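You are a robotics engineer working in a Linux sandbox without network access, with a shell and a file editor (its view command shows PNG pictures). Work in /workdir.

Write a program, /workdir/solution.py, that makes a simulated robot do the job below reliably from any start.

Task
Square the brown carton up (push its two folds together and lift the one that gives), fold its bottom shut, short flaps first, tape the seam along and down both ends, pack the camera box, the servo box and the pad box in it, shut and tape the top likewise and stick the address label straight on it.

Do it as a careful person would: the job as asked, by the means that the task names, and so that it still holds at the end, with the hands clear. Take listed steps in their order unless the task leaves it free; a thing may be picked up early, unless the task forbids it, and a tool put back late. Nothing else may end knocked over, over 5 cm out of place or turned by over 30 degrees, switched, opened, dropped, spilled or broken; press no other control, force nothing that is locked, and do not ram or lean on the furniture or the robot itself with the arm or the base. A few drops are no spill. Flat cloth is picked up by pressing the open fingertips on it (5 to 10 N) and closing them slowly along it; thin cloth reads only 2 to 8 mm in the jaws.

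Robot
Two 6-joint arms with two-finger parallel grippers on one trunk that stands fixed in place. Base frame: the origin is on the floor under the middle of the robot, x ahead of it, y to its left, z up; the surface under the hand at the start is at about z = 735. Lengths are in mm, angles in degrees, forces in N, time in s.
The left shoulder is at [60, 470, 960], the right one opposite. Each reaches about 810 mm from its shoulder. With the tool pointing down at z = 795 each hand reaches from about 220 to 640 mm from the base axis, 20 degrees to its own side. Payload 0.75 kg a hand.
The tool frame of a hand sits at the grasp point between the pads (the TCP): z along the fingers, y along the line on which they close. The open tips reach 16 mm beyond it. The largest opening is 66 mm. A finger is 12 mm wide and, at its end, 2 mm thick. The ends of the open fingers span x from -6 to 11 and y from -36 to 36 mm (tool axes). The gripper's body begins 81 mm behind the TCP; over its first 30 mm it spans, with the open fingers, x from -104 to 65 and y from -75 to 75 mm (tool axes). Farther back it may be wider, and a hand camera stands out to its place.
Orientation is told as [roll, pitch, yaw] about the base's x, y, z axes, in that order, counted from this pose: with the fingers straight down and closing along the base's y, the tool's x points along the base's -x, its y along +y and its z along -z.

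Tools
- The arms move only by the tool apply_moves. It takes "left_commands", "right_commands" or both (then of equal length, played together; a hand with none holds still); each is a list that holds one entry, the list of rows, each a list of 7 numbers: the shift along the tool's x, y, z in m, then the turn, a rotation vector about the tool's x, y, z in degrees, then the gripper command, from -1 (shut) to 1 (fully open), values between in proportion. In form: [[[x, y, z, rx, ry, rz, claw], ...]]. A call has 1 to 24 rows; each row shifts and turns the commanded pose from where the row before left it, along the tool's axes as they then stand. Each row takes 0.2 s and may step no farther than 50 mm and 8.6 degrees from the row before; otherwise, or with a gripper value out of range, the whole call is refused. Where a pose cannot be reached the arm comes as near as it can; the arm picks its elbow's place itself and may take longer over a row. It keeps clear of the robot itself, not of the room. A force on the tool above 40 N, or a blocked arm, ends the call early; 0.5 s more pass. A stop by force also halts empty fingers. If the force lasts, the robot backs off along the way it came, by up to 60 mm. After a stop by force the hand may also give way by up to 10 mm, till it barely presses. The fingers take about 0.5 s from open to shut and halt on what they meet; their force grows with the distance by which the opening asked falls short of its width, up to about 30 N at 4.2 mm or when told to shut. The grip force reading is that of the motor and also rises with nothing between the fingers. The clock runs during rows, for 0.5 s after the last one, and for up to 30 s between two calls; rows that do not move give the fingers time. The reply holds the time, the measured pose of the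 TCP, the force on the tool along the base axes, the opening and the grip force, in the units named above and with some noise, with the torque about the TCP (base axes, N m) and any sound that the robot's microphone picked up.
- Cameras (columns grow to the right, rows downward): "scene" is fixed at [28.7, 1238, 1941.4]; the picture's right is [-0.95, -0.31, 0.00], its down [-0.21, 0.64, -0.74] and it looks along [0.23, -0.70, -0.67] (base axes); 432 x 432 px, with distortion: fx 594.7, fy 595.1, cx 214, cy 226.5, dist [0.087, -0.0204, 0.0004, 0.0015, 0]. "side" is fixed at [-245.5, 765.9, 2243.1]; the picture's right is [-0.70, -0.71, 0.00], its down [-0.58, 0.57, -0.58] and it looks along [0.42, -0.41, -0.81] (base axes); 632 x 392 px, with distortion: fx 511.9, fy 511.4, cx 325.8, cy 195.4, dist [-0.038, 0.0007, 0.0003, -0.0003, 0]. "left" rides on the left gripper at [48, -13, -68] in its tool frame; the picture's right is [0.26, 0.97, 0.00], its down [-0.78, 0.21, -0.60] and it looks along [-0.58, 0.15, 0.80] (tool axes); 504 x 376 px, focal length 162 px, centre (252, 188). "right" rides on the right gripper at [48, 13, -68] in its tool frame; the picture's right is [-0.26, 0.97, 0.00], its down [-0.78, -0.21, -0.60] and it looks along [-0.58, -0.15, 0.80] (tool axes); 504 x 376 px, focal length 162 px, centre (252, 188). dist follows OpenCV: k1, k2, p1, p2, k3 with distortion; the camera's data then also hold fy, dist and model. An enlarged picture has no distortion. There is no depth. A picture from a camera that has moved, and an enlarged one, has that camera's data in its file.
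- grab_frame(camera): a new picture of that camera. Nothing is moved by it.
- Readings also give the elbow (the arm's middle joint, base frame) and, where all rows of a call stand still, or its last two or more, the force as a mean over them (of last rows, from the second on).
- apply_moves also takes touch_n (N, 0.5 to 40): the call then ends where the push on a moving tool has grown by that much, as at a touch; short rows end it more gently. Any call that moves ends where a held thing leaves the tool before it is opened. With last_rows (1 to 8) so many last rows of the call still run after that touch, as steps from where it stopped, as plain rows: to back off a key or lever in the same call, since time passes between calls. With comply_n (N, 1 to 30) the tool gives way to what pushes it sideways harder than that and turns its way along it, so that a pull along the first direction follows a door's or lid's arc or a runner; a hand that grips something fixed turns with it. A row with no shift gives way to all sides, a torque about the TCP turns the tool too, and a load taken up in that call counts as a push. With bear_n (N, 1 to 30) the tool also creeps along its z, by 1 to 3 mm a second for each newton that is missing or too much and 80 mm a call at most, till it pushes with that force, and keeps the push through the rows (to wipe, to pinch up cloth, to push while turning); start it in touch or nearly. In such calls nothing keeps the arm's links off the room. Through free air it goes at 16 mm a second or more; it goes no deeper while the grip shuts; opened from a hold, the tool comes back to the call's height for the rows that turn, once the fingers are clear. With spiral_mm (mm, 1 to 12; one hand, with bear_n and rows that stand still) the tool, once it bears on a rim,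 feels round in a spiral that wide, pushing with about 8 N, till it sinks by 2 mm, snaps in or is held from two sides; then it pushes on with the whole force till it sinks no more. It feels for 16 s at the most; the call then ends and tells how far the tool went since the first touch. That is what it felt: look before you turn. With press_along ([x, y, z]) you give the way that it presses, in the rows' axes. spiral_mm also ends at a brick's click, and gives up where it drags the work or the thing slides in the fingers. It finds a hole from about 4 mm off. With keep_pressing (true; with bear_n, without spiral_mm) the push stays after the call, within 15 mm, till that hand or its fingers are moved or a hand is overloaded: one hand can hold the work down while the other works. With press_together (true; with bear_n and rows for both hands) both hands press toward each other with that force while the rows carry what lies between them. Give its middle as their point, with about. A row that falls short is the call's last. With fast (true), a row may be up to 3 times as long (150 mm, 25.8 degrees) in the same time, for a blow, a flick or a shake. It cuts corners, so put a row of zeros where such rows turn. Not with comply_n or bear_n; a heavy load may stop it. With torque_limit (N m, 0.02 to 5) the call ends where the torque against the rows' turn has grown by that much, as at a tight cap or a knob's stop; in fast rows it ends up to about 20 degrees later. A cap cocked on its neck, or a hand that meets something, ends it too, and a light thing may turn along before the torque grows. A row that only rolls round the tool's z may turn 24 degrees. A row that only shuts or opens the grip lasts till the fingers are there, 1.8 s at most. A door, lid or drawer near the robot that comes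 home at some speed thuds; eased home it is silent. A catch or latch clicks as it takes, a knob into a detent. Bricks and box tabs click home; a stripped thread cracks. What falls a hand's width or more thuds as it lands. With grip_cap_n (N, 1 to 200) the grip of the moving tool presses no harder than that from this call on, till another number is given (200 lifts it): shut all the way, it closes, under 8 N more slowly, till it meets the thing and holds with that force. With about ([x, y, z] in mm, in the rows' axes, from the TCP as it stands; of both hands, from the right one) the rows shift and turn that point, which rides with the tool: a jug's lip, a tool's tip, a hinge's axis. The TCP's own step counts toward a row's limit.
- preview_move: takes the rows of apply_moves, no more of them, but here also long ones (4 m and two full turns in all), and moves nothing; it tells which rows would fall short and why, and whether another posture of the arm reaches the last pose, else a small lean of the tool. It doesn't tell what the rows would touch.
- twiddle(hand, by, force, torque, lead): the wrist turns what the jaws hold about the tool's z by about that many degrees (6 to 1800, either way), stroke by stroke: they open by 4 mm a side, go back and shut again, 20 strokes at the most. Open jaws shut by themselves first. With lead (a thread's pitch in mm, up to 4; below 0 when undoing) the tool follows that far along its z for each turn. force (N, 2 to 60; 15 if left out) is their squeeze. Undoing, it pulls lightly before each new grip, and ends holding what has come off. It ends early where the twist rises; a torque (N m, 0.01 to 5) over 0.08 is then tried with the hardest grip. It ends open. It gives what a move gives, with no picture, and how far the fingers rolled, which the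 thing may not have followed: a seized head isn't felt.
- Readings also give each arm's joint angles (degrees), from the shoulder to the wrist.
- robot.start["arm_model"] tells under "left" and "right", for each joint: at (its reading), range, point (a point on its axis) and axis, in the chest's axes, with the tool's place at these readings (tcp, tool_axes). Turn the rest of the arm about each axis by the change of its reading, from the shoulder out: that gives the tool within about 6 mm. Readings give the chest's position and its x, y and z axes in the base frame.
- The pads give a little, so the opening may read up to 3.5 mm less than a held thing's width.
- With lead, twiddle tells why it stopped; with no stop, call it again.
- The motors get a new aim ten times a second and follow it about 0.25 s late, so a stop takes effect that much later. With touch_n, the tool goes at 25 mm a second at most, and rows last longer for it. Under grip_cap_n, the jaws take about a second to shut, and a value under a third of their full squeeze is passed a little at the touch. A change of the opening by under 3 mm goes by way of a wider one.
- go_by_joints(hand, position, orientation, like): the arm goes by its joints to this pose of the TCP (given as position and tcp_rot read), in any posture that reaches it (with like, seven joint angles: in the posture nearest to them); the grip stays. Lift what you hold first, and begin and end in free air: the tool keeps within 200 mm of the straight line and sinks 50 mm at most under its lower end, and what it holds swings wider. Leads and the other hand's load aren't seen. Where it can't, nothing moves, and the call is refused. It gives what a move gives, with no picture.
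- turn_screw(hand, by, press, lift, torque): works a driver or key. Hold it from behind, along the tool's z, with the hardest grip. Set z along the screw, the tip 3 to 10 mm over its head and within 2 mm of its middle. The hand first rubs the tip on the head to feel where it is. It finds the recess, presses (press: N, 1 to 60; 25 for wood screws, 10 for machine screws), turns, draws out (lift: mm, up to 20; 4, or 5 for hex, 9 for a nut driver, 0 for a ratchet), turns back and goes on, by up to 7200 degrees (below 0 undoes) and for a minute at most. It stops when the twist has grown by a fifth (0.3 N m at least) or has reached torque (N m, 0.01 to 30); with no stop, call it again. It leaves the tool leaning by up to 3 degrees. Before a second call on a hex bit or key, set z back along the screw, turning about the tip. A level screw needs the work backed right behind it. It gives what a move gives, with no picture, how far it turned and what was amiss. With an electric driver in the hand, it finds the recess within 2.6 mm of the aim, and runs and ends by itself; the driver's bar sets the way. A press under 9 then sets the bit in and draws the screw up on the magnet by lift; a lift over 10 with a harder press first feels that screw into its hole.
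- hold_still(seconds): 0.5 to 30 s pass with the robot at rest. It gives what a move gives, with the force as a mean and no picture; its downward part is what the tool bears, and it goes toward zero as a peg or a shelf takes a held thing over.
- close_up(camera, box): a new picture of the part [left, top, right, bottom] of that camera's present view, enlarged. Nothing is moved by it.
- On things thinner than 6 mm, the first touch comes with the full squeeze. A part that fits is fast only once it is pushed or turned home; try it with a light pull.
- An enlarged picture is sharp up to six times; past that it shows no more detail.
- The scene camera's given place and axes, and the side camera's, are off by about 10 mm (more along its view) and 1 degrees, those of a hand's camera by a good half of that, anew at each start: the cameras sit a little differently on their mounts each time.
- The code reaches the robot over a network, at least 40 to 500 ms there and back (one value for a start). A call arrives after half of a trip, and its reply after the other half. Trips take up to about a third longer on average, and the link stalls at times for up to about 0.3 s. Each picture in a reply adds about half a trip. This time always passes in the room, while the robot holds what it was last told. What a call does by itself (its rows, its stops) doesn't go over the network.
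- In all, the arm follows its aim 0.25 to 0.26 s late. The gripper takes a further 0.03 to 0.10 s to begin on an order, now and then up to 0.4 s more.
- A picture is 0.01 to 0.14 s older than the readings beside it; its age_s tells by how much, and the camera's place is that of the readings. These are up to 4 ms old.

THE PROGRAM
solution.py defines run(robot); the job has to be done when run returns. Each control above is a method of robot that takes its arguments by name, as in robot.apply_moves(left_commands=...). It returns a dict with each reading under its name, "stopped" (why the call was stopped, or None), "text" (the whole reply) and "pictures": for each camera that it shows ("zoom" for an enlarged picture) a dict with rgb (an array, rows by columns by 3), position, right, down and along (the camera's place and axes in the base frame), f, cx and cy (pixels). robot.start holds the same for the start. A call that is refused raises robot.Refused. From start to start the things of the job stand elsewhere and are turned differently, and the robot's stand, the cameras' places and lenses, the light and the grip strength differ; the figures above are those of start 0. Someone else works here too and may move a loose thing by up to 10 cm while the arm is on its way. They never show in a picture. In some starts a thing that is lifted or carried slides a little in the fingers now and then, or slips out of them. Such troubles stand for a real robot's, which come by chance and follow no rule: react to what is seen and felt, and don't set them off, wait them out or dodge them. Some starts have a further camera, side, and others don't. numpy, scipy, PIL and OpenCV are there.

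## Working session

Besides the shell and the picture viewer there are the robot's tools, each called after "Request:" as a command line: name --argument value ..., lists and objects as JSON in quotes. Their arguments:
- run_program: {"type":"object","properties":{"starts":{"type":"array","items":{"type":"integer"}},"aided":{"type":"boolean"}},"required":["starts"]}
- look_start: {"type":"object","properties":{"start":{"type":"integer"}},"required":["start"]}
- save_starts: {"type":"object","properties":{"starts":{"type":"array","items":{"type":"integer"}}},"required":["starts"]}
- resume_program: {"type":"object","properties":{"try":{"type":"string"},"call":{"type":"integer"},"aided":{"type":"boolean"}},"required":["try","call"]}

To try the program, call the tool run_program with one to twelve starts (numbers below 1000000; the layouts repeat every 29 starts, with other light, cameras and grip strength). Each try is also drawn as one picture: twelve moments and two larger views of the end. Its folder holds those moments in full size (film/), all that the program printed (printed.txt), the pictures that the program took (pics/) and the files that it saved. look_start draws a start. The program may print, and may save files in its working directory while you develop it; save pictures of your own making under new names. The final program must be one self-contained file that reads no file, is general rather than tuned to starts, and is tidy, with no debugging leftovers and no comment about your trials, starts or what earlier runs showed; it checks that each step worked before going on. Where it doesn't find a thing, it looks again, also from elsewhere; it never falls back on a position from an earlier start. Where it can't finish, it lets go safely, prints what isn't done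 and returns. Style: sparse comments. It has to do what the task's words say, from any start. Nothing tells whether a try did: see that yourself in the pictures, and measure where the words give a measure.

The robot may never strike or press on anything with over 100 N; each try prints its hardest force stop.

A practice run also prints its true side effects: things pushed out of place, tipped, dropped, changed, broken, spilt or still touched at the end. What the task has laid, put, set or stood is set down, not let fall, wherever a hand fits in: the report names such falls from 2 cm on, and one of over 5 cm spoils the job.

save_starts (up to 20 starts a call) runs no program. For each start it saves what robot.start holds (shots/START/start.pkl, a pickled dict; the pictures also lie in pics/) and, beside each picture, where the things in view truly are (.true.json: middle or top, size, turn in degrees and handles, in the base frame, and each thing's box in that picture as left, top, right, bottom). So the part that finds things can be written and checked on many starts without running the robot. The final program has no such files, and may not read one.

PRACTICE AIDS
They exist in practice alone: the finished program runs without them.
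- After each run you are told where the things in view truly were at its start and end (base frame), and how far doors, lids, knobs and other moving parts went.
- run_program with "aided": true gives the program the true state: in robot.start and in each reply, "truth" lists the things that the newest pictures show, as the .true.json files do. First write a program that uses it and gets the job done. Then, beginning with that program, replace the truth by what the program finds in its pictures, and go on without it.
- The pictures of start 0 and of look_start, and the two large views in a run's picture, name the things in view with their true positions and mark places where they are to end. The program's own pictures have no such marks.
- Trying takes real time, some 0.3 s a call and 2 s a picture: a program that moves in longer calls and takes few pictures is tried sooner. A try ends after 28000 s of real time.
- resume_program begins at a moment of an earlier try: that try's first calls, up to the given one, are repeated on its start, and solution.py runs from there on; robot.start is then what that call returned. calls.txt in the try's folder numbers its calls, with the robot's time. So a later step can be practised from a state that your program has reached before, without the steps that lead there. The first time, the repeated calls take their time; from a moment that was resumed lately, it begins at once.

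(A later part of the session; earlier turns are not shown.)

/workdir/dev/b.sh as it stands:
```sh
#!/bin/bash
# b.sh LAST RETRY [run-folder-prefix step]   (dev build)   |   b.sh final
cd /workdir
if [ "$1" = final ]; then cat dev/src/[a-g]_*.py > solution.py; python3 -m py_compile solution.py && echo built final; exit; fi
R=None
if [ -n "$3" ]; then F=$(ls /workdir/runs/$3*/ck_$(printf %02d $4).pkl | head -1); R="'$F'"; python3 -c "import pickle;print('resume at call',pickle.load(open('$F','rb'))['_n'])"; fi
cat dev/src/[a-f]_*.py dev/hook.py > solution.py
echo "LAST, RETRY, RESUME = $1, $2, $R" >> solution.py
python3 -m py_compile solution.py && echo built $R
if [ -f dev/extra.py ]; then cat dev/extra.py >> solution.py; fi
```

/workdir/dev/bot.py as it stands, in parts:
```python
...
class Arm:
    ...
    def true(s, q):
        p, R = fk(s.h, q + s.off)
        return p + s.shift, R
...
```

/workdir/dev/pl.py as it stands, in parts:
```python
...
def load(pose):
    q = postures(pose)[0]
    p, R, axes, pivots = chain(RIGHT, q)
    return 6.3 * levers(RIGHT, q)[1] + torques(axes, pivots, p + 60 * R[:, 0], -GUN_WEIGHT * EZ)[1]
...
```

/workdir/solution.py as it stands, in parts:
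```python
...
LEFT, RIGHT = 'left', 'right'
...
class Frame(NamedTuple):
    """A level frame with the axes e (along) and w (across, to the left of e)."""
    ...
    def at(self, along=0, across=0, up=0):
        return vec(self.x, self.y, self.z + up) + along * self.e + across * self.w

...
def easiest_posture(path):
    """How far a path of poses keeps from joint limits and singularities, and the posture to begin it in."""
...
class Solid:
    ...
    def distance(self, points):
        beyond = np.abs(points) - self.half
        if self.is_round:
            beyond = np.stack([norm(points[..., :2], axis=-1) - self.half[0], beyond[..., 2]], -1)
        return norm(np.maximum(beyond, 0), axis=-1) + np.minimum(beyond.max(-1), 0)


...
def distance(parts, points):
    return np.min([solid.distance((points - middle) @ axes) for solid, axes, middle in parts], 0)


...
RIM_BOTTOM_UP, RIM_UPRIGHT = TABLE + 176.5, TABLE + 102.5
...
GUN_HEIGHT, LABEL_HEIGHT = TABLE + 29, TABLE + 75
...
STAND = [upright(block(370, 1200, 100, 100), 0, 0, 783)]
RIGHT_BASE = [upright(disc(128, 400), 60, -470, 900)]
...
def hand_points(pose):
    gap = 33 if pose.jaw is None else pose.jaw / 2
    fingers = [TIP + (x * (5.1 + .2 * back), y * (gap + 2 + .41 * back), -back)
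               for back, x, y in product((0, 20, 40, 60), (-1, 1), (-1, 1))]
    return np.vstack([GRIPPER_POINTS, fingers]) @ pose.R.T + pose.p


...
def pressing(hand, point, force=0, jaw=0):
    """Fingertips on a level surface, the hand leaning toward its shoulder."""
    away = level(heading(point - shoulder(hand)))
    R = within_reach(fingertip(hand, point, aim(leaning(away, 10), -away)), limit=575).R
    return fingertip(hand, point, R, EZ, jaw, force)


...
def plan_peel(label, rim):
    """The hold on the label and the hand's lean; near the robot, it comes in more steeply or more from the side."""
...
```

```bash
cd /workdir; cat > /tmp/t.py <<'EOF'
import sys,json,glob;sys.path.insert(0,'dev')
from pl import *
for s in 26,27,28:
    fs=glob.glob(f'shots/{s}/**/*.true.json',recursive=True)
    if not fs: print(s,'none'); continue
    d=json.load(open(fs[0])); d=d if isinstance(d,list) else d.get('things',d)
    for t in d:
        if 'label' in json.dumps(t).lower() or 'punch' in json.dumps(t).lower(): print(s,json.dumps(t)[:230])
rim=Frame(400,-30,-40,RIM_UPRIGHT)
for L in Frame(270,-450,0,LABEL_HEIGHT),Frame(285,-470,10,LABEL_HEIGHT),Frame(300,-430,-10,LABEL_HEIGHT):
    g=L._replace(x=L.x+36)
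    path=[pressing(RIGHT,p.at(68,0,u)) for p,u in ((L,60),(L,0),(g,0))]
    print(plan_peel(L,rim),plan_peel(g,rim),easiest_posture(path),distance(STAND+RIGHT_BASE,np.vstack([hand_points(p) for p in path])).min(), path[1].p)
EOF
timeout 40 python3 /tmp/t.py; dev/b.sh final; python3 -m pyflakes solution.py 2>/dev/null | head; python3 -c "import solution; print('ok')"
```

```text
26 none
27 none
28 none
(np.float64(51.913563661481454), (76, 0), 54) (np.float64(33.77849895422944), (76, 0), 54) (np.float64(23.081219781855737), array([  4.11, -10.29, 137.58,   0.  ,  42.71,   0.  ])) 71.06545707124934 [ 337.68 -450.02  827.08]
(np.float64(24.565872844783975), (70, 0), 58) (np.float64(0.8730963475350393), (70, 0), 58) (np.float64(23.77931077338321), array([  2.32,  -7.83, 135.01,   0.  ,  42.82,   0.  ])) 84.5332686311373 [ 351.65 -458.2   827.08]
(np.float64(51.10722594653814), (76, 0), 54) (np.float64(18.37476256647296), (76, 0), 54) (np.float64(24.719309750150046), array([  5.25,  -4.99, 131.86,   0.  ,  43.13,   0.  ])) 100.56644103979315 [ 366.65 -441.84  827.08]
built final
ok
```

Request:
run_program --starts '[39,41,44,48,49,50,51,55,64,67]'

```text
start 39: the program ran to its end; ended at 986 s after 621 calls; force stops 0; side effects: none; picture: runs/119_start39/film.png
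truly, at the start (base frame, mm): brown carton middle [435.0, 175.0, 737.0], turned -90.0 degrees; camera box middle [453.0, 480.0, 752.0], turned -126.0 degrees; brown carton inside top [390.0, 175.0, 813.0], turned -90.0 degrees; servo box middle [336.0, 438.0, 755.0], turned 123.0 degrees; pad box middle [397.0, 343.0, 751.0], turned 92.0 degrees; address label middle [403.0, -335.0, 810.0], turned -90.0 degrees; brown carton back bottom flap middle [346.0, 25.0, 746.0], turned to 0.0 degrees (shut 90.0, open 0.0); brown carton right bottom flap middle [350.0, -10.0, 739.0], turned to -0.0 degrees (shut 90.0, open 0.0); brown carton back wall middle [435.0, 25.0, 746.0], turned to 178.0 degrees (shut 90.0, open 0.0); brown carton right wall middle [435.0, -10.0, 739.0], turned to 2.0 degrees (shut 90.0, open 0.0); brown carton front bottom flap middle [346.0, 175.0, 737.0], turned to 0.0 degrees (shut 90.0, open 0.0); brown carton left bottom flap middle [350.0, 210.0, 743.0], turned to 0.0 degrees (shut 90.0, open 0.0); brown carton left wall middle [435.0, 210.0, 743.0], turned to 2.0 degrees (shut 90.0, open 0.0); brown carton back top flap middle [524.0, 25.0, 746.0], turned to 0.0 degrees (shut 90.0, open 0.0); brown carton right top flap middle [520.0, -10.0, 739.0], turned to -0.0 degrees (shut 90.0, open 0.0); red tape gun middle [444.0, -186.0, 764.0], turned 2.0 degrees
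truly, at the end (base frame, mm): brown carton middle [271.0, 4.0, 861.0], turned -31.0 degrees; camera box middle [453.0, 480.0, 752.0], turned -126.0 degrees; brown carton inside top [310.0, 70.0, 906.0], turned -31.0 degrees; servo box middle [321.0, 501.0, 755.0], turned 134.0 degrees; pad box middle [539.0, 373.0, 751.0], turned 102.0 degrees; address label middle [403.0, -335.0, 810.0], turned -90.0 degrees; brown carton back bottom flap middle [333.0, 102.0, 912.0], turned to 90.3 degrees (shut 90.0, open 0.0); brown carton back wall middle [352.0, 135.0, 861.0], turned to 91.3 degrees (shut 90.0, open 0.0); brown carton left bottom flap middle [248.0, 106.0, 908.0], turned to 90.0 degrees (shut 90.0, open 0.0); brown carton left wall middle [215.0, 126.0, 861.0], turned to 88.7 degrees (shut 90.0, open 0.0); label feeder middle [436.0, -335.0, 772.0], turned -90.0 degrees; brown carton front bottom flap middle [291.0, 37.0, 912.0], turned to 90.2 degrees (shut 90.0, open 0.0); brown carton right bottom flap middle [375.0, 32.0, 908.0], turned to 90.0 degrees (shut 90.0, open 0.0); brown carton back top flap middle [352.0, 135.0, 773.0], turned to -0.4 degrees (shut 90.0, open 0.0); red tape gun middle [434.0, -203.0, 764.0], turned 2.0 degrees; brown carton left top flap middle [215.0, 126.0, 777.0], turned to -0.0 degrees (shut 90.0, open 0.0)
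truly, parts that move: brown carton back bottom flap turns from 90 (shut) to 0 (open) degrees: 0 at the start, -2.1 to 90.3 on the way, 90.3 at the end; brown carton right bottom flap turns from 90 (shut) to 0 (open) degrees: -0 at the start, -0 to 143.3 on the way, 90 at the end; brown carton back wall turns from 90 (shut) to 0 (open) degrees: 178 at the start, 45 to 178 on the way, 91.3 at the end; brown carton right wall turns from 90 (shut) to 0 (open) degrees: 2 at the start, 2 to 135 on the way, 88.7 at the end; brown carton front bottom flap turns from 90 (shut) to 0 (open) degrees: 0 at the start, 0 to 90.3 on the way, 90.2 at the end; brown carton left bottom flap turns from 90 (shut) to 0 (open) degrees: 0 at the start, 0 to 143 on the way, 90 at the end; brown carton left wall turns from 90 (shut) to 0 (open) degrees: 2 at the start, 2 to 135 on the way, 88.7 at the end; brown carton back top flap turns from 90 (shut) to 0 (open) degrees: 0 at the start, -2.5 to 1.4 on the way, -0.4 at the end
Trying the step again, as the tape does not run unbroken along the seam.
Trying the step again, as the tape does not run along the seam and down both ends.
Stopped, as the tape does not run along the seam and down both ends. Not done: tape the bottom; turn it upright; line it up; open the top; pack the camera box; pack the servo box; pack the pad box; fold the short top flaps; fold the long top flaps; tape the top; stick the label on.

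start 41: the program ran to its end; ended at 1126 s after 717 calls; force stops 0; side effects: none; picture: runs/119_start41/film.png
truly, at the start (base frame, mm): brown carton middle [326.0, 101.0, 737.0], turned -69.0 degrees; camera box middle [515.0, 307.0, 752.0], turned -172.0 degrees; brown carton inside top [284.0, 85.0, 813.0], turned -69.0 degrees; servo box middle [312.0, 285.0, 755.0], turned 100.0 degrees; pad box middle [298.0, 437.0, 751.0], turned -41.0 degrees; address label middle [453.0, -420.0, 810.0], turned -101.0 degrees; brown carton back wall middle [380.0, -39.0, 746.0], turned to 178.0 degrees (shut 90.0, open 0.0); brown carton back bottom flap middle [297.0, -71.0, 746.0], turned to 0.0 degrees (shut 90.0, open 0.0); brown carton back top flap middle [462.0, -7.0, 746.0], turned to 0.0 degrees (shut 90.0, open 0.0); brown carton front bottom flap middle [243.0, 69.0, 737.0], turned to 0.0 degrees (shut 90.0, open 0.0); brown carton left wall middle [313.0, 133.0, 743.0], turned to 2.0 degrees (shut 90.0, open 0.0); brown carton left bottom flap middle [234.0, 103.0, 743.0], turned to 0.0 degrees (shut 90.0, open 0.0); red tape gun middle [461.0, -243.0, 764.0], turned 9.0 degrees; brown carton front top flap middle [409.0, 132.0, 737.0], turned to 0.0 degrees (shut 90.0, open 0.0); brown carton left top flap middle [392.0, 164.0, 743.0], turned to 0.0 degrees (shut 90.0, open 0.0); ball of twine middle [385.0, 570.0, 770.0], turned -90.0 degrees
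truly, at the end (base frame, mm): brown carton middle [328.0, -71.0, 787.0], turned 143.0 degrees; camera box middle [405.0, -21.0, 759.0], turned -127.0 degrees; brown carton inside top [375.0, -10.0, 743.0], turned 143.0 degrees; servo box middle [328.0, -21.0, 761.0], turned 54.0 degrees; pad box middle [377.0, 41.0, 757.0], turned -126.0 degrees; address label middle [354.0, -30.0, 840.0], turned -127.0 degrees; label feeder middle [485.0, -426.0, 772.0], turned -101.0 degrees; red tape gun middle [466.0, -241.0, 764.0], turned 9.0 degrees; brown carton front top flap middle [351.0, -41.0, 838.0], turned to 90.2 degrees (shut 90.0, open 0.0); brown carton right top flap middle [316.0, 36.0, 834.0], turned to 89.9 degrees (shut 90.0, open 0.0); brown carton left top flap middle [432.0, -54.0, 834.0], turned to 89.9 degrees (shut 90.0, open 0.0); brown carton right wall middle [285.0, 58.0, 787.0], turned to 89.1 degrees (shut 90.0, open 0.0); brown carton back top flap middle [396.0, 22.0, 838.0], turned to 90.2 degrees (shut 90.0, open 0.0); ball of twine middle [385.0, 570.0, 770.0], turned -90.0 degrees; brown carton left wall middle [463.0, -77.0, 787.0], turned to 89.1 degrees (shut 90.0, open 0.0); brown carton back wall middle [419.0, 52.0, 787.0], turned to 90.9 degrees (shut 90.0, open 0.0)
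truly, parts that move: brown carton back wall turns from 90 (shut) to 0 (open) degrees: 178 at the start, 45 to 178 on the way, 90.9 at the end; brown carton back bottom flap turns from 90 (shut) to 0 (open) degrees: 0 at the start, -1.8 to 90.3 on the way, 90 at the end; brown carton back top flap turns from 90 (shut) to 0 (open) degrees: 0 at the start, -84.3 to 90.3 on the way, 90.2 at the end; brown carton front bottom flap turns from 90 (shut) to 0 (open) degrees: 0 at the start, 0 to 90.3 on the way, 90 at the end; brown carton left wall turns from 90 (shut) to 0 (open) degrees: 2 at the start, 2 to 135 on the way, 89.1 at the end; brown carton left bottom flap turns from 90 (shut) to 0 (open) degrees: 0 at the start, 0 to 142.8 on the way, 89.7 at the end; brown carton front top flap turns from 90 (shut) to 0 (open) degrees: 0 at the start, -84.4 to 90.3 on the way, 90.2 at the end; brown carton left top flap turns from 90 (shut) to 0 (open) degrees: 0 at the start, 0 to 144.3 on the way, 89.9 at the end
Trying the step again, as stopped in row 9 (left hand): the held thing left the tool; the commanded pose is now the measured one.
The carton is packed, taped and labelled.

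start 44: the program ran to its end; ended at 1165 s after 687 calls; force stops 0; side effects: none; picture: runs/119_start44/film.png
truly, at the start (base frame, mm): brown carton middle [442.0, 54.0, 737.0], turned -91.0 degrees; camera box middle [585.0, 235.0, 752.0], turned 91.0 degrees; brown carton inside top [397.0, 55.0, 813.0], turned -91.0 degrees; servo box middle [364.0, 265.0, 755.0], turned 50.0 degrees; pad box middle [496.0, 361.0, 751.0], turned 129.0 degrees; address label middle [392.0, -458.0, 810.0], turned -81.0 degrees; brown carton back bottom flap middle [350.0, -94.0, 746.0], turned to 0.0 degrees (shut 90.0, open 0.0); brown carton back wall middle [439.0, -96.0, 746.0], turned to 178.0 degrees (shut 90.0, open 0.0); brown carton front bottom flap middle [353.0, 56.0, 737.0], turned to 0.0 degrees (shut 90.0, open 0.0); brown carton left bottom flap middle [358.0, 91.0, 743.0], turned to 0.0 degrees (shut 90.0, open 0.0); brown carton back top flap middle [528.0, -98.0, 746.0], turned to 0.0 degrees (shut 90.0, open 0.0); brown carton left wall middle [443.0, 89.0, 743.0], turned to 2.0 degrees (shut 90.0, open 0.0); ball of twine middle [485.0, 520.0, 770.0], turned -90.0 degrees; brown carton front top flap middle [531.0, 52.0, 737.0], turned to 0.0 degrees (shut 90.0, open 0.0); brown carton left top flap middle [528.0, 87.0, 743.0], turned to 0.0 degrees (shut 90.0, open 0.0); red tape gun middle [549.0, -266.0, 764.0], turned -4.0 degrees
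truly, at the end (base frame, mm): brown carton middle [344.0, -69.0, 787.0], turned 143.0 degrees; camera box middle [422.0, -17.0, 759.0], turned 54.0 degrees; brown carton inside top [390.0, -8.0, 743.0], turned 143.0 degrees; servo box middle [344.0, -17.0, 761.0], turned 54.0 degrees; pad box middle [393.0, 43.0, 757.0], turned 54.0 degrees; address label middle [369.0, -29.0, 840.0], turned -127.0 degrees; label feeder middle [424.0, -453.0, 772.0], turned -81.0 degrees; brown carton front top flap middle [367.0, -39.0, 838.0], turned to 90.3 degrees (shut 90.0, open 0.0); brown carton right top flap middle [331.0, 38.0, 834.0], turned to 90.0 degrees (shut 90.0, open 0.0); brown carton left top flap middle [447.0, -52.0, 834.0], turned to 90.0 degrees (shut 90.0, open 0.0); brown carton right wall middle [300.0, 61.0, 787.0], turned to 88.8 degrees (shut 90.0, open 0.0); brown carton back top flap middle [411.0, 25.0, 838.0], turned to 90.2 degrees (shut 90.0, open 0.0); ball of twine middle [485.0, 520.0, 770.0], turned -90.0 degrees; red tape gun middle [552.0, -266.0, 764.0], turned -4.0 degrees; brown carton back wall middle [434.0, 55.0, 787.0], turned to 91.2 degrees (shut 90.0, open 0.0); brown carton left wall middle [478.0, -75.0, 787.0], turned to 88.8 degrees (shut 90.0, open 0.0)
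truly, parts that move: brown carton back bottom flap turns from 90 (shut) to 0 (open) degrees: 0 at the start, -1.8 to 90.3 on the way, 90 at the end; brown carton back wall turns from 90 (shut) to 0 (open) degrees: 178 at the start, 46.4 to 178 on the way, 91.2 at the end; brown carton front bottom flap turns from 90 (shut) to 0 (open) degrees: 0 at the start, 0 to 90.3 on the way, 90 at the end; brown carton left bottom flap turns from 90 (shut) to 0 (open) degrees: 0 at the start, 0 to 142.6 on the way, 89.7 at the end; brown carton back top flap turns from 90 (shut) to 0 (open) degrees: 0 at the start, -84.6 to 90.3 on the way, 90.2 at the end; brown carton left wall turns from 90 (shut) to 0 (open) degrees: 2 at the start, 2 to 133.6 on the way, 88.8 at the end; brown carton front top flap turns from 90 (shut) to 0 (open) degrees: 0 at the start, -86.6 to 90.3 on the way, 90.3 at the end; brown carton left top flap turns from 90 (shut) to 0 (open) degrees: 0 at the start, 0 to 144.4 on the way, 90 at the end
Trying the step again, as the pad box is not between the fingers.
The carton is packed, taped and labelled.

start 48: the program ran to its end; ended at 1358 s after 762 calls; force stops 0; side effects: none; picture: runs/119_start48/film.png
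truly, at the start (base frame, mm): brown carton middle [485.0, 75.0, 737.0], turned -90.0 degrees; camera box middle [444.0, 256.0, 752.0], turned -41.0 degrees; brown carton inside top [440.0, 75.0, 813.0], turned -90.0 degrees; servo box middle [398.0, 371.0, 755.0], turned 128.0 degrees; pad box middle [620.0, 265.0, 751.0], turned 98.0 degrees; address label middle [453.0, -435.0, 810.0], turned -90.0 degrees; brown carton left bottom flap middle [400.0, 110.0, 743.0], turned to 0.0 degrees (shut 90.0, open 0.0); brown carton front bottom flap middle [396.0, 75.0, 737.0], turned to 0.0 degrees (shut 90.0, open 0.0); brown carton left wall middle [485.0, 110.0, 743.0], turned to 2.0 degrees (shut 90.0, open 0.0); brown carton back bottom flap middle [396.0, -75.0, 746.0], turned to 0.0 degrees (shut 90.0, open 0.0); brown carton right bottom flap middle [400.0, -110.0, 739.0], turned to -0.0 degrees (shut 90.0, open 0.0); brown carton left top flap middle [570.0, 110.0, 743.0], turned to 0.0 degrees (shut 90.0, open 0.0); brown carton front top flap middle [574.0, 75.0, 737.0], turned to 0.0 degrees (shut 90.0, open 0.0); brown carton back wall middle [485.0, -75.0, 746.0], turned to 178.0 degrees (shut 90.0, open 0.0); brown carton right wall middle [485.0, -110.0, 739.0], turned to 2.0 degrees (shut 90.0, open 0.0); ball of twine middle [485.0, 520.0, 770.0], turned -90.0 degrees
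truly, at the end (base frame, mm): brown carton middle [338.0, -87.0, 787.0], turned 145.0 degrees; camera box middle [410.0, -34.0, 758.0], turned -125.0 degrees; brown carton inside top [382.0, -24.0, 743.0], turned 145.0 degrees; servo box middle [336.0, -37.0, 761.0], turned 54.0 degrees; pad box middle [382.0, 27.0, 757.0], turned -124.0 degrees; address label middle [362.0, -46.0, 840.0], turned -125.0 degrees; brown carton front top flap middle [360.0, -56.0, 838.0], turned to 90.3 degrees (shut 90.0, open 0.0); label feeder middle [486.0, -435.0, 772.0], turned -90.0 degrees; red tape gun middle [498.0, -286.0, 764.0], turned 2.0 degrees; brown carton left top flap middle [441.0, -66.0, 834.0], turned to 90.0 degrees (shut 90.0, open 0.0); brown carton right top flap middle [321.0, 19.0, 834.0], turned to 90.0 degrees (shut 90.0, open 0.0); ball of twine middle [485.0, 520.0, 770.0], turned -90.0 degrees; brown carton left wall middle [473.0, -88.0, 787.0], turned to 88.9 degrees (shut 90.0, open 0.0); brown carton right wall middle [290.0, 41.0, 787.0], turned to 88.9 degrees (shut 90.0, open 0.0); brown carton back top flap middle [403.0, 9.0, 838.0], turned to 90.2 degrees (shut 90.0, open 0.0); brown carton back wall middle [425.0, 40.0, 787.0], turned to 91.1 degrees (shut 90.0, open 0.0)
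truly, parts that move: brown carton left bottom flap turns from 90 (shut) to 0 (open) degrees: 0 at the start, 0 to 142.6 on the way, 89.7 at the end; brown carton front bottom flap turns from 90 (shut) to 0 (open) degrees: 0 at the start, 0 to 90.3 on the way, 90 at the end; brown carton left wall turns from 90 (shut) to 0 (open) degrees: 2 at the start, 2 to 134.5 on the way, 88.9 at the end; brown carton back bottom flap turns from 90 (shut) to 0 (open) degrees: 0 at the start, -1.7 to 90.3 on the way, 90 at the end; brown carton right bottom flap turns from 90 (shut) to 0 (open) degrees: -0 at the start, -0 to 143.1 on the way, 89.7 at the end; brown carton left top flap turns from 90 (shut) to 0 (open) degrees: 0 at the start, 0 to 144.3 on the way, 90 at the end; brown carton front top flap turns from 90 (shut) to 0 (open) degrees: 0 at the start, -86.6 to 90.3 on the way, 90.3 at the end; brown carton back wall turns from 90 (shut) to 0 (open) degrees: 178 at the start, 45.5 to 178 on the way, 91.1 at the end
Trying the step again, as stopped in row 8 (left hand): the held thing left the tool; the commanded pose is now the measured one.
Trying the step again, as stopped in row 10 (left hand): the held thing left the tool; the commanded pose is now the measured one.
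The carton is packed, taped and labelled.

start 49: the program ran to its end; ended at 1219 s after 728 calls; force stops 0; side effects: none; picture: runs/119_start49/film.png
truly, at the start (base frame, mm): brown carton middle [411.0, 100.0, 737.0], turned -96.0 degrees; camera box middle [444.0, 385.0, 752.0], turned -54.0 degrees; brown carton inside top [367.0, 105.0, 813.0], turned -96.0 degrees; servo box middle [569.0, 287.0, 755.0], turned 40.0 degrees; pad box middle [347.0, 333.0, 751.0], turned 80.0 degrees; address label middle [449.0, -489.0, 810.0], turned -58.0 degrees; brown carton back bottom flap middle [306.0, -39.0, 746.0], turned to 0.0 degrees (shut 90.0, open 0.0); brown carton back wall middle [395.0, -49.0, 746.0], turned to 178.0 degrees (shut 90.0, open 0.0); brown carton back top flap middle [483.0, -59.0, 746.0], turned to 0.0 degrees (shut 90.0, open 0.0); brown carton front bottom flap middle [323.0, 110.0, 737.0], turned to 0.0 degrees (shut 90.0, open 0.0); brown carton left bottom flap middle [331.0, 144.0, 743.0], turned to 0.0 degrees (shut 90.0, open 0.0); brown carton left wall middle [415.0, 135.0, 743.0], turned to 2.0 degrees (shut 90.0, open 0.0); brown carton front top flap middle [500.0, 90.0, 737.0], turned to 0.0 degrees (shut 90.0, open 0.0); red tape gun middle [491.0, -259.0, 764.0], turned 1.0 degrees; brown carton left top flap middle [500.0, 126.0, 743.0], turned to 0.0 degrees (shut 90.0, open 0.0); ball of twine middle [435.0, 520.0, 770.0], turned -90.0 degrees
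truly, at the end (base frame, mm): brown carton middle [341.0, -78.0, 787.0], turned 143.0 degrees; camera box middle [418.0, -25.0, 759.0], turned -127.0 degrees; brown carton inside top [387.0, -16.0, 743.0], turned 143.0 degrees; servo box middle [342.0, -26.0, 761.0], turned -126.0 degrees; pad box middle [389.0, 35.0, 757.0], turned 55.0 degrees; address label middle [368.0, -37.0, 840.0], turned -127.0 degrees; label feeder middle [477.0, -471.0, 772.0], turned -58.0 degrees; brown carton front top flap middle [364.0, -47.0, 838.0], turned to 90.3 degrees (shut 90.0, open 0.0); red tape gun middle [493.0, -258.0, 764.0], turned 0.0 degrees; ball of twine middle [435.0, 520.0, 770.0], turned -90.0 degrees; brown carton left top flap middle [444.0, -60.0, 834.0], turned to 90.0 degrees (shut 90.0, open 0.0); brown carton right top flap middle [327.0, 29.0, 834.0], turned to 90.0 degrees (shut 90.0, open 0.0); brown carton right wall middle [296.0, 52.0, 787.0], turned to 88.7 degrees (shut 90.0, open 0.0); brown carton back top flap middle [407.0, 17.0, 838.0], turned to 90.2 degrees (shut 90.0, open 0.0); brown carton left wall middle [475.0, -82.0, 787.0], turned to 88.7 degrees (shut 90.0, open 0.0); brown carton back wall middle [430.0, 47.0, 787.0], turned to 91.3 degrees (shut 90.0, open 0.0)
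truly, parts that move: brown carton back bottom flap turns from 90 (shut) to 0 (open) degrees: 0 at the start, -0.8 to 90.3 on the way, 90 at the end; brown carton back wall turns from 90 (shut) to 0 (open) degrees: 178 at the start, 45 to 178 on the way, 91.3 at the end; brown carton back top flap turns from 90 (shut) to 0 (open) degrees: 0 at the start, -85.1 to 90.3 on the way, 90.2 at the end; brown carton front bottom flap turns from 90 (shut) to 0 (open) degrees: 0 at the start, 0 to 90.3 on the way, 90 at the end; brown carton left bottom flap turns from 90 (shut) to 0 (open) degrees: 0 at the start, 0 to 143 on the way, 89.7 at the end; brown carton left wall turns from 90 (shut) to 0 (open) degrees: 2 at the start, 2 to 135 on the way, 88.7 at the end; brown carton front top flap turns from 90 (shut) to 0 (open) degrees: 0 at the start, -87.2 to 90.3 on the way, 90.3 at the end; brown carton left top flap turns from 90 (shut) to 0 (open) degrees: 0 at the start, 0 to 144.3 on the way, 90 at the end
The carton is packed, taped and labelled.

start 50: the program ran to its end; ended at 1087 s after 653 calls; force stops 0; side effects: none; picture: runs/119_start50/film.png
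truly, at the start (base frame, mm): brown carton middle [491.0, 220.0, 737.0], turned -88.0 degrees; camera box middle [502.0, 437.0, 752.0], turned -179.0 degrees; brown carton inside top [446.0, 218.0, 813.0], turned -88.0 degrees; servo box middle [340.0, 501.0, 755.0], turned -40.0 degrees; pad box middle [622.0, 373.0, 751.0], turned 161.0 degrees; address label middle [403.0, -335.0, 810.0], turned -90.0 degrees; brown carton back bottom flap middle [407.0, 67.0, 746.0], turned to 0.0 degrees (shut 90.0, open 0.0); brown carton right bottom flap middle [412.0, 32.0, 739.0], turned to -0.0 degrees (shut 90.0, open 0.0); brown carton back wall middle [496.0, 70.0, 746.0], turned to 178.0 degrees (shut 90.0, open 0.0); brown carton right wall middle [497.0, 34.0, 739.0], turned to 2.0 degrees (shut 90.0, open 0.0); brown carton front bottom flap middle [402.0, 217.0, 737.0], turned to 0.0 degrees (shut 90.0, open 0.0); red tape gun middle [444.0, -186.0, 764.0], turned 2.0 degrees; brown carton left bottom flap middle [405.0, 252.0, 743.0], turned to 0.0 degrees (shut 90.0, open 0.0); brown carton right top flap middle [582.0, 37.0, 739.0], turned to -0.0 degrees (shut 90.0, open 0.0); brown carton back top flap middle [584.0, 73.0, 746.0], turned to 0.0 degrees (shut 90.0, open 0.0); brown carton left wall middle [489.0, 255.0, 743.0], turned to 2.0 degrees (shut 90.0, open 0.0)
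truly, at the end (base frame, mm): brown carton middle [311.0, -51.0, 787.0], turned 143.0 degrees; camera box middle [386.0, 8.0, 758.0], turned -125.0 degrees; brown carton inside top [357.0, 10.0, 743.0], turned 143.0 degrees; servo box middle [311.0, -1.0, 761.0], turned -125.0 degrees; pad box middle [356.0, 63.0, 757.0], turned -125.0 degrees; address label middle [403.0, -335.0, 810.0], turned -90.0 degrees; label feeder middle [436.0, -335.0, 772.0], turned -90.0 degrees; brown carton back top flap middle [415.0, 94.0, 867.0], turned to -41.0 degrees (shut 90.0, open 0.0); brown carton front top flap middle [294.0, -75.0, 863.0], turned to -49.3 degrees (shut 90.0, open 0.0); red tape gun middle [434.0, -202.0, 764.0], turned 2.0 degrees; brown carton left top flap middle [439.0, -51.0, 871.0], turned to 12.3 degrees (shut 90.0, open 0.0); brown carton right top flap middle [297.0, 56.0, 837.0], turned to 85.0 degrees (shut 90.0, open 0.0); brown carton right wall middle [266.0, 78.0, 787.0], turned to 88.5 degrees (shut 90.0, open 0.0); brown carton back wall middle [400.0, 74.0, 787.0], turned to 91.5 degrees (shut 90.0, open 0.0); brown carton left wall middle [446.0, -55.0, 787.0], turned to 88.5 degrees (shut 90.0, open 0.0); brown carton right bottom flap middle [297.0, 56.0, 740.0], turned to 89.7 degrees (shut 90.0, open 0.0)
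truly, parts that move: brown carton back bottom flap turns from 90 (shut) to 0 (open) degrees: 0 at the start, -4.3 to 90.3 on the way, 90 at the end; brown carton right bottom flap turns from 90 (shut) to 0 (open) degrees: -0 at the start, -0 to 142.7 on the way, 89.7 at the end; brown carton back wall turns from 90 (shut) to 0 (open) degrees: 178 at the start, 45 to 178 on the way, 91.5 at the end; brown carton right wall turns from 90 (shut) to 0 (open) degrees: 2 at the start, 2 to 135 on the way, 88.5 at the end; brown carton front bottom flap turns from 90 (shut) to 0 (open) degrees: 0 at the start, -1 to 90.3 on the way, 90 at the end; brown carton left bottom flap turns from 90 (shut) to 0 (open) degrees: 0 at the start, 0 to 143.4 on the way, 89.7 at the end; brown carton right top flap turns from 90 (shut) to 0 (open) degrees: -0 at the start, -0.9 to 140.5 on the way, 85 at the end; brown carton back top flap turns from 90 (shut) to 0 (open) degrees: 0 at the start, -82.1 to 1.7 on the way, -41 at the end
Trying the step again, as a short flap still stands.
Trying the step again, as a short flap still stands.
Stopped, as a short flap still stands. Not done: fold the short top flaps; fold the long top flaps; tape the top; stick the label on.

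start 51: the program ran to its end; ended at 1355 s after 773 calls; force stops 1, the hardest at 40 N; side effects: none; picture: runs/119_start51/film.png
truly, at the start (base frame, mm): brown carton middle [441.0, 143.0, 737.0], turned -83.0 degrees; camera box middle [687.0, 357.0, 752.0], turned -124.0 degrees; brown carton inside top [397.0, 137.0, 813.0], turned -83.0 degrees; servo box middle [549.0, 335.0, 755.0], turned -107.0 degrees; pad box middle [632.0, 232.0, 751.0], turned 144.0 degrees; address label middle [447.0, -392.0, 810.0], turned -89.0 degrees; brown carton back bottom flap middle [371.0, -17.0, 746.0], turned to 0.0 degrees (shut 90.0, open 0.0); brown carton right bottom flap middle [379.0, -51.0, 739.0], turned to -0.0 degrees (shut 90.0, open 0.0); brown carton left bottom flap middle [353.0, 168.0, 743.0], turned to 0.0 degrees (shut 90.0, open 0.0); brown carton left wall middle [437.0, 177.0, 743.0], turned to 2.0 degrees (shut 90.0, open 0.0); brown carton back wall middle [459.0, -6.0, 746.0], turned to 178.0 degrees (shut 90.0, open 0.0); brown carton front bottom flap middle [353.0, 132.0, 737.0], turned to 0.0 degrees (shut 90.0, open 0.0); brown carton right wall middle [463.0, -41.0, 739.0], turned to 2.0 degrees (shut 90.0, open 0.0); brown carton left top flap middle [522.0, 187.0, 743.0], turned to 0.0 degrees (shut 90.0, open 0.0); brown carton front top flap middle [530.0, 153.0, 737.0], turned to 0.0 degrees (shut 90.0, open 0.0); brown carton back top flap middle [547.0, 4.0, 746.0], turned to 0.0 degrees (shut 90.0, open 0.0)
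truly, at the end (base frame, mm): brown carton middle [333.0, -80.0, 787.0], turned 144.0 degrees; camera box middle [409.0, -23.0, 758.0], turned -124.0 degrees; brown carton inside top [378.0, -17.0, 743.0], turned 144.0 degrees; servo box middle [332.0, -28.0, 761.0], turned -124.0 degrees; address label middle [361.0, -41.0, 840.0], turned -125.0 degrees; label feeder middle [479.0, -390.0, 772.0], turned -87.0 degrees; brown carton front top flap middle [356.0, -49.0, 838.0], turned to 90.2 degrees (shut 90.0, open 0.0); brown carton left top flap middle [437.0, -60.0, 834.0], turned to 89.9 degrees (shut 90.0, open 0.0); red tape gun middle [493.0, -220.0, 764.0], turned 10.0 degrees; brown carton right top flap middle [317.0, 27.0, 834.0], turned to 89.9 degrees (shut 90.0, open 0.0); brown carton right wall middle [286.0, 49.0, 787.0], turned to 88.9 degrees (shut 90.0, open 0.0); brown carton back top flap middle [398.0, 16.0, 838.0], turned to 90.2 degrees (shut 90.0, open 0.0); brown carton left wall middle [468.0, -81.0, 787.0], turned to 88.9 degrees (shut 90.0, open 0.0); brown carton back wall middle [420.0, 47.0, 787.0], turned to 91.1 degrees (shut 90.0, open 0.0); ball of twine middle [485.0, 570.0, 770.0], turned -90.0 degrees; brown carton front bottom flap middle [356.0, -49.0, 737.0], turned to 90.0 degrees (shut 90.0, open 0.0)
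truly, parts that move: brown carton back bottom flap turns from 90 (shut) to 0 (open) degrees: 0 at the start, -1.8 to 90.3 on the way, 90 at the end; brown carton right bottom flap turns from 90 (shut) to 0 (open) degrees: -0 at the start, -0 to 143.5 on the way, 89.7 at the end; brown carton left bottom flap turns from 90 (shut) to 0 (open) degrees: 0 at the start, 0 to 142.7 on the way, 89.7 at the end; brown carton left wall turns from 90 (shut) to 0 (open) degrees: 2 at the start, 2 to 135 on the way, 88.9 at the end; brown carton back wall turns from 90 (shut) to 0 (open) degrees: 178 at the start, 45 to 178 on the way, 91.1 at the end; brown carton front bottom flap turns from 90 (shut) to 0 (open) degrees: 0 at the start, -0.1 to 90.3 on the way, 90 at the end; brown carton right wall turns from 90 (shut) to 0 (open) degrees: 2 at the start, 2 to 135 on the way, 88.9 at the end; brown carton left top flap turns from 90 (shut) to 0 (open) degrees: 0 at the start, 0 to 144.4 on the way, 89.9 at the end
Trying the step again, as stopped in row 7 (right hand): the held thing left the tool; the commanded pose is now the measured one.
Trying the step again, as stopped in row 5 (right hand): the force on the tool passed its limit at 40 N (the readings are from after the stop); the commanded pose is now the measured one.
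The carton is packed, taped and labelled.

start 55: the program ran to its end; ended at 910 s after 704 calls; force stops 3, the hardest at 45 N; side effects: none; picture: runs/119_start55/film.png
truly, at the start (base frame, mm): brown carton middle [432.0, 188.0, 737.0], turned -79.0 degrees; camera box middle [442.0, 371.0, 752.0], turned -153.0 degrees; brown carton inside top [388.0, 180.0, 813.0], turned -79.0 degrees; servo box middle [333.0, 396.0, 755.0], turned 75.0 degrees; pad box middle [626.0, 356.0, 751.0], turned 101.0 degrees; address label middle [325.0, -361.0, 810.0], turned -96.0 degrees; brown carton back bottom flap middle [374.0, 24.0, 746.0], turned to 0.0 degrees (shut 90.0, open 0.0); brown carton right bottom flap middle [385.0, -10.0, 739.0], turned to -0.0 degrees (shut 90.0, open 0.0); brown carton back wall middle [461.0, 41.0, 746.0], turned to 178.0 degrees (shut 90.0, open 0.0); brown carton right wall middle [468.0, 7.0, 739.0], turned to 2.0 degrees (shut 90.0, open 0.0); brown carton front bottom flap middle [345.0, 171.0, 737.0], turned to 0.0 degrees (shut 90.0, open 0.0); brown carton back top flap middle [548.0, 59.0, 746.0], turned to 0.0 degrees (shut 90.0, open 0.0); brown carton right top flap middle [551.0, 24.0, 739.0], turned to -0.0 degrees (shut 90.0, open 0.0); brown carton left bottom flap middle [342.0, 206.0, 743.0], turned to 0.0 degrees (shut 90.0, open 0.0); red tape gun middle [502.0, -172.0, 764.0], turned -15.0 degrees; brown carton left wall middle [425.0, 223.0, 743.0], turned to 2.0 degrees (shut 90.0, open 0.0)
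truly, at the end (base frame, mm): brown carton middle [342.0, -70.0, 787.0], turned 143.0 degrees; camera box middle [424.0, -24.0, 759.0], turned -129.0 degrees; brown carton inside top [388.0, -8.0, 743.0], turned 143.0 degrees; servo box middle [343.0, -21.0, 761.0], turned 53.0 degrees; pad box middle [391.0, 41.0, 757.0], turned -126.0 degrees; address label middle [325.0, -361.0, 810.0], turned -96.0 degrees; label feeder middle [358.0, -365.0, 772.0], turned -96.0 degrees; brown carton front top flap middle [365.0, -39.0, 838.0], turned to 90.2 degrees (shut 90.0, open 0.0); brown carton right top flap middle [329.0, 36.0, 834.0], turned to 90.0 degrees (shut 90.0, open 0.0); brown carton left top flap middle [447.0, -52.0, 834.0], turned to 90.0 degrees (shut 90.0, open 0.0); brown carton right wall middle [299.0, 59.0, 787.0], turned to 89.4 degrees (shut 90.0, open 0.0); brown carton back top flap middle [411.0, 23.0, 838.0], turned to 90.3 degrees (shut 90.0, open 0.0); red tape gun middle [517.0, -185.0, 764.0], turned -16.0 degrees; brown carton left wall middle [478.0, -75.0, 787.0], turned to 89.4 degrees (shut 90.0, open 0.0); brown carton back wall middle [434.0, 54.0, 787.0], turned to 90.6 degrees (shut 90.0, open 0.0); brown carton right bottom flap middle [329.0, 36.0, 740.0], turned to 89.7 degrees (shut 90.0, open 0.0)
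truly, parts that move: brown carton back bottom flap turns from 90 (shut) to 0 (open) degrees: 0 at the start, -1.6 to 90.3 on the way, 90 at the end; brown carton right bottom flap turns from 90 (shut) to 0 (open) degrees: -0 at the start, -0 to 142.8 on the way, 89.7 at the end; brown carton back wall turns from 90 (shut) to 0 (open) degrees: 178 at the start, 45 to 178 on the way, 90.6 at the end; brown carton right wall turns from 90 (shut) to 0 (open) degrees: 2 at the start, 2 to 135 on the way, 89.4 at the end; brown carton front bottom flap turns from 90 (shut) to 0 (open) degrees: 0 at the start, 0 to 90.3 on the way, 90 at the end; brown carton back top flap turns from 90 (shut) to 0 (open) degrees: 0 at the start, -84.5 to 90.3 on the way, 90.3 at the end; brown carton right top flap turns from 90 (shut) to 0 (open) degrees: -0 at the start, -0 to 143.2 on the way, 90 at the end; brown carton left bottom flap turns from 90 (shut) to 0 (open) degrees: 0 at the start, 0 to 142.8 on the way, 89.7 at the end
Trying the step again, as stopped in row 2 (right hand): the held thing left the tool; the commanded pose is now the measured one.
Trying the step again, as stopped in row 3 (right hand): the force on the tool passed its limit at 40 N (the readings are from after the stop); the commanded pose is now the measured one.
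Trying the step again, as stopped in row 3 (right hand): the force on the tool passed its limit at 40 N (the readings are from after the stop); the commanded pose is now the measured one.
Stopped, as stopped in row 3 (right hand): the force on the tool passed its limit at 45 N (the readings are from after the stop); the commanded pose is now the measured one. Not done: stick the label on.

start 64: the program ran to its end; ended at 438 s after 382 calls; force stops 0; side effects: none; picture: runs/119_start64/film.png
truly, at the start (base frame, mm): brown carton middle [535.0, 175.0, 737.0], turned -90.0 degrees; camera box middle [591.0, 466.0, 752.0], turned -102.0 degrees; brown carton inside top [490.0, 175.0, 813.0], turned -90.0 degrees; servo box middle [380.0, 458.0, 755.0], turned 71.0 degrees; pad box middle [717.0, 330.0, 751.0], turned 27.0 degrees; address label middle [503.0, -335.0, 810.0], turned -90.0 degrees; brown carton left bottom flap middle [450.0, 210.0, 743.0], turned to 0.0 degrees (shut 90.0, open 0.0); brown carton back bottom flap middle [446.0, 25.0, 746.0], turned to 0.0 degrees (shut 90.0, open 0.0); brown carton front bottom flap middle [446.0, 175.0, 737.0], turned to 0.0 degrees (shut 90.0, open 0.0); brown carton left wall middle [535.0, 210.0, 743.0], turned to 2.0 degrees (shut 90.0, open 0.0); brown carton back wall middle [535.0, 25.0, 746.0], turned to 178.0 degrees (shut 90.0, open 0.0); red tape gun middle [544.0, -186.0, 764.0], turned 2.0 degrees; brown carton left top flap middle [620.0, 210.0, 743.0], turned to 0.0 degrees (shut 90.0, open 0.0); brown carton back top flap middle [624.0, 25.0, 746.0], turned to 0.0 degrees (shut 90.0, open 0.0); brown carton front top flap middle [624.0, 175.0, 737.0], turned to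 0.0 degrees (shut 90.0, open 0.0); label feeder middle [536.0, -335.0, 772.0], turned -90.0 degrees
truly, at the end (base frame, mm): brown carton middle [458.0, 220.0, 737.0], turned -87.0 degrees; camera box middle [591.0, 466.0, 752.0], turned -102.0 degrees; brown carton inside top [414.0, 217.0, 813.0], turned -87.0 degrees; servo box middle [380.0, 458.0, 755.0], turned 71.0 degrees; pad box middle [615.0, 352.0, 751.0], turned 27.0 degrees; address label middle [503.0, -335.0, 810.0], turned -90.0 degrees; brown carton left bottom flap middle [371.0, 255.0, 765.0], turned to 0.0 degrees (shut 90.0, open 0.0); brown carton left wall middle [456.0, 259.0, 765.0], turned to 19.3 degrees (shut 90.0, open 0.0); brown carton front bottom flap middle [370.0, 215.0, 737.0], turned to 0.1 degrees (shut 90.0, open 0.0); label feeder middle [536.0, -335.0, 772.0], turned -90.0 degrees; brown carton left top flap middle [541.0, 264.0, 765.0], turned to 0.1 degrees (shut 90.0, open 0.0); brown carton back bottom flap middle [376.0, 74.0, 790.0], turned to 0.0 degrees (shut 90.0, open 0.0); brown carton back wall middle [465.0, 78.0, 790.0], turned to 160.7 degrees (shut 90.0, open 0.0); brown carton front top flap middle [547.0, 224.0, 737.0], turned to -0.0 degrees (shut 90.0, open 0.0); red tape gun middle [544.0, -186.0, 764.0], turned 2.0 degrees; brown carton right bottom flap middle [382.0, 34.0, 762.0], turned to -0.0 degrees (shut 90.0, open 0.0)
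truly, parts that move: brown carton left bottom flap turns from 90 (shut) to 0 (open) degrees: 0 at the start, 0 to 0 on the way, 0 at the end; brown carton back bottom flap turns from 90 (shut) to 0 (open) degrees: 0 at the start, 0 to 0 on the way, 0 at the end; brown carton front bottom flap turns from 90 (shut) to 0 (open) degrees: 0 at the start, 0 to 0.1 on the way, 0.1 at the end; brown carton left wall turns from 90 (shut) to 0 (open) degrees: 2 at the start, 2 to 43.6 on the way, 19.3 at the end; brown carton back wall turns from 90 (shut) to 0 (open) degrees: 178 at the start, 136.4 to 178 on the way, 160.7 at the end; brown carton left top flap turns from 90 (shut) to 0 (open) degrees: 0 at the start, 0 to 0.1 on the way, 0.1 at the end; brown carton back top flap turns from 90 (shut) to 0 (open) degrees: 0 at the start, 0 to 0 on the way, 0 at the end; brown carton front top flap turns from 90 (shut) to 0 (open) degrees: 0 at the start, 0 to 0.1 on the way, -0 at the end
Trying the step again, as the carton is nowhere to be seen.
Trying the step again, as the carton is nowhere to be seen.
Stopped, as the carton is nowhere to be seen. Not done: square the carton; stand it bottom up; fold the short bottom flaps; move it beside the gun; fold the long bottom flaps; tape the bottom; turn it upright; line it up; open the top; pack the camera box; pack the servo box; pack the pad box; fold the short top flaps; fold the long top flaps; tape the top; stick the label on.

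start 67: the program ran to its end; ended at 1273 s after 728 calls; force stops 0; side effects: none; picture: runs/119_start67/film.png
truly, at the start (base frame, mm): brown carton middle [501.0, 212.0, 737.0], turned -89.0 degrees; camera box middle [471.0, 402.0, 752.0], turned -40.0 degrees; brown carton inside top [457.0, 212.0, 813.0], turned -89.0 degrees; servo box middle [471.0, 515.0, 755.0], turned -68.0 degrees; pad box middle [687.0, 331.0, 751.0], turned 162.0 degrees; address label middle [452.0, -326.0, 810.0], turned -78.0 degrees; brown carton back bottom flap middle [415.0, 61.0, 746.0], turned to 0.0 degrees (shut 90.0, open 0.0); brown carton right bottom flap middle [419.0, 26.0, 739.0], turned to -0.0 degrees (shut 90.0, open 0.0); brown carton back wall middle [503.0, 62.0, 746.0], turned to 178.0 degrees (shut 90.0, open 0.0); brown carton right wall middle [504.0, 27.0, 739.0], turned to 2.0 degrees (shut 90.0, open 0.0); brown carton left bottom flap middle [416.0, 246.0, 743.0], turned to 0.0 degrees (shut 90.0, open 0.0); brown carton front bottom flap middle [412.0, 211.0, 737.0], turned to 0.0 degrees (shut 90.0, open 0.0); brown carton left wall middle [501.0, 247.0, 743.0], turned to 2.0 degrees (shut 90.0, open 0.0); red tape gun middle [523.0, -133.0, 764.0], turned -10.0 degrees; brown carton right top flap middle [589.0, 28.0, 739.0], turned to -0.0 degrees (shut 90.0, open 0.0); brown carton back top flap middle [592.0, 64.0, 746.0], turned to 0.0 degrees (shut 90.0, open 0.0)
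truly, at the end (base frame, mm): brown carton middle [361.0, -73.0, 787.0], turned 143.0 degrees; camera box middle [446.0, -21.0, 759.0], turned -127.0 degrees; brown carton inside top [407.0, -12.0, 743.0], turned 143.0 degrees; servo box middle [363.0, -26.0, 761.0], turned -126.0 degrees; pad box middle [410.0, 37.0, 757.0], turned -126.0 degrees; address label middle [389.0, -37.0, 840.0], turned -127.0 degrees; label feeder middle [484.0, -320.0, 772.0], turned -78.0 degrees; brown carton front top flap middle [384.0, -43.0, 838.0], turned to 90.3 degrees (shut 90.0, open 0.0); brown carton right top flap middle [347.0, 33.0, 834.0], turned to 90.0 degrees (shut 90.0, open 0.0); brown carton left top flap middle [465.0, -55.0, 834.0], turned to 90.0 degrees (shut 90.0, open 0.0); brown carton right wall middle [317.0, 56.0, 787.0], turned to 89.3 degrees (shut 90.0, open 0.0); brown carton back top flap middle [429.0, 20.0, 838.0], turned to 90.2 degrees (shut 90.0, open 0.0); brown carton left wall middle [496.0, -78.0, 787.0], turned to 89.3 degrees (shut 90.0, open 0.0); brown carton back wall middle [451.0, 51.0, 787.0], turned to 90.7 degrees (shut 90.0, open 0.0); red tape gun middle [540.0, -172.0, 764.0], turned -20.0 degrees; brown carton right bottom flap middle [347.0, 33.0, 740.0], turned to 89.7 degrees (shut 90.0, open 0.0)
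truly, parts that move: brown carton back bottom flap turns from 90 (shut) to 0 (open) degrees: 0 at the start, -2.2 to 90.3 on the way, 90 at the end; brown carton right bottom flap turns from 90 (shut) to 0 (open) degrees: -0 at the start, -0 to 144 on the way, 89.7 at the end; brown carton back wall turns from 90 (shut) to 0 (open) degrees: 178 at the start, 45 to 178 on the way, 90.7 at the end; brown carton right wall turns from 90 (shut) to 0 (open) degrees: 2 at the start, 2 to 135 on the way, 89.3 at the end; brown carton left bottom flap turns from 90 (shut) to 0 (open) degrees: 0 at the start, 0 to 143.1 on the way, 89.7 at the end; brown carton front bottom flap turns from 90 (shut) to 0 (open) degrees: 0 at the start, 0 to 90.3 on the way, 90 at the end; brown carton left wall turns from 90 (shut) to 0 (open) degrees: 2 at the start, 2 to 135 on the way, 89.3 at the end; brown carton right top flap turns from 90 (shut) to 0 (open) degrees: -0 at the start, -0 to 143.1 on the way, 90 at the end
The carton is packed, taped and labelled.
```

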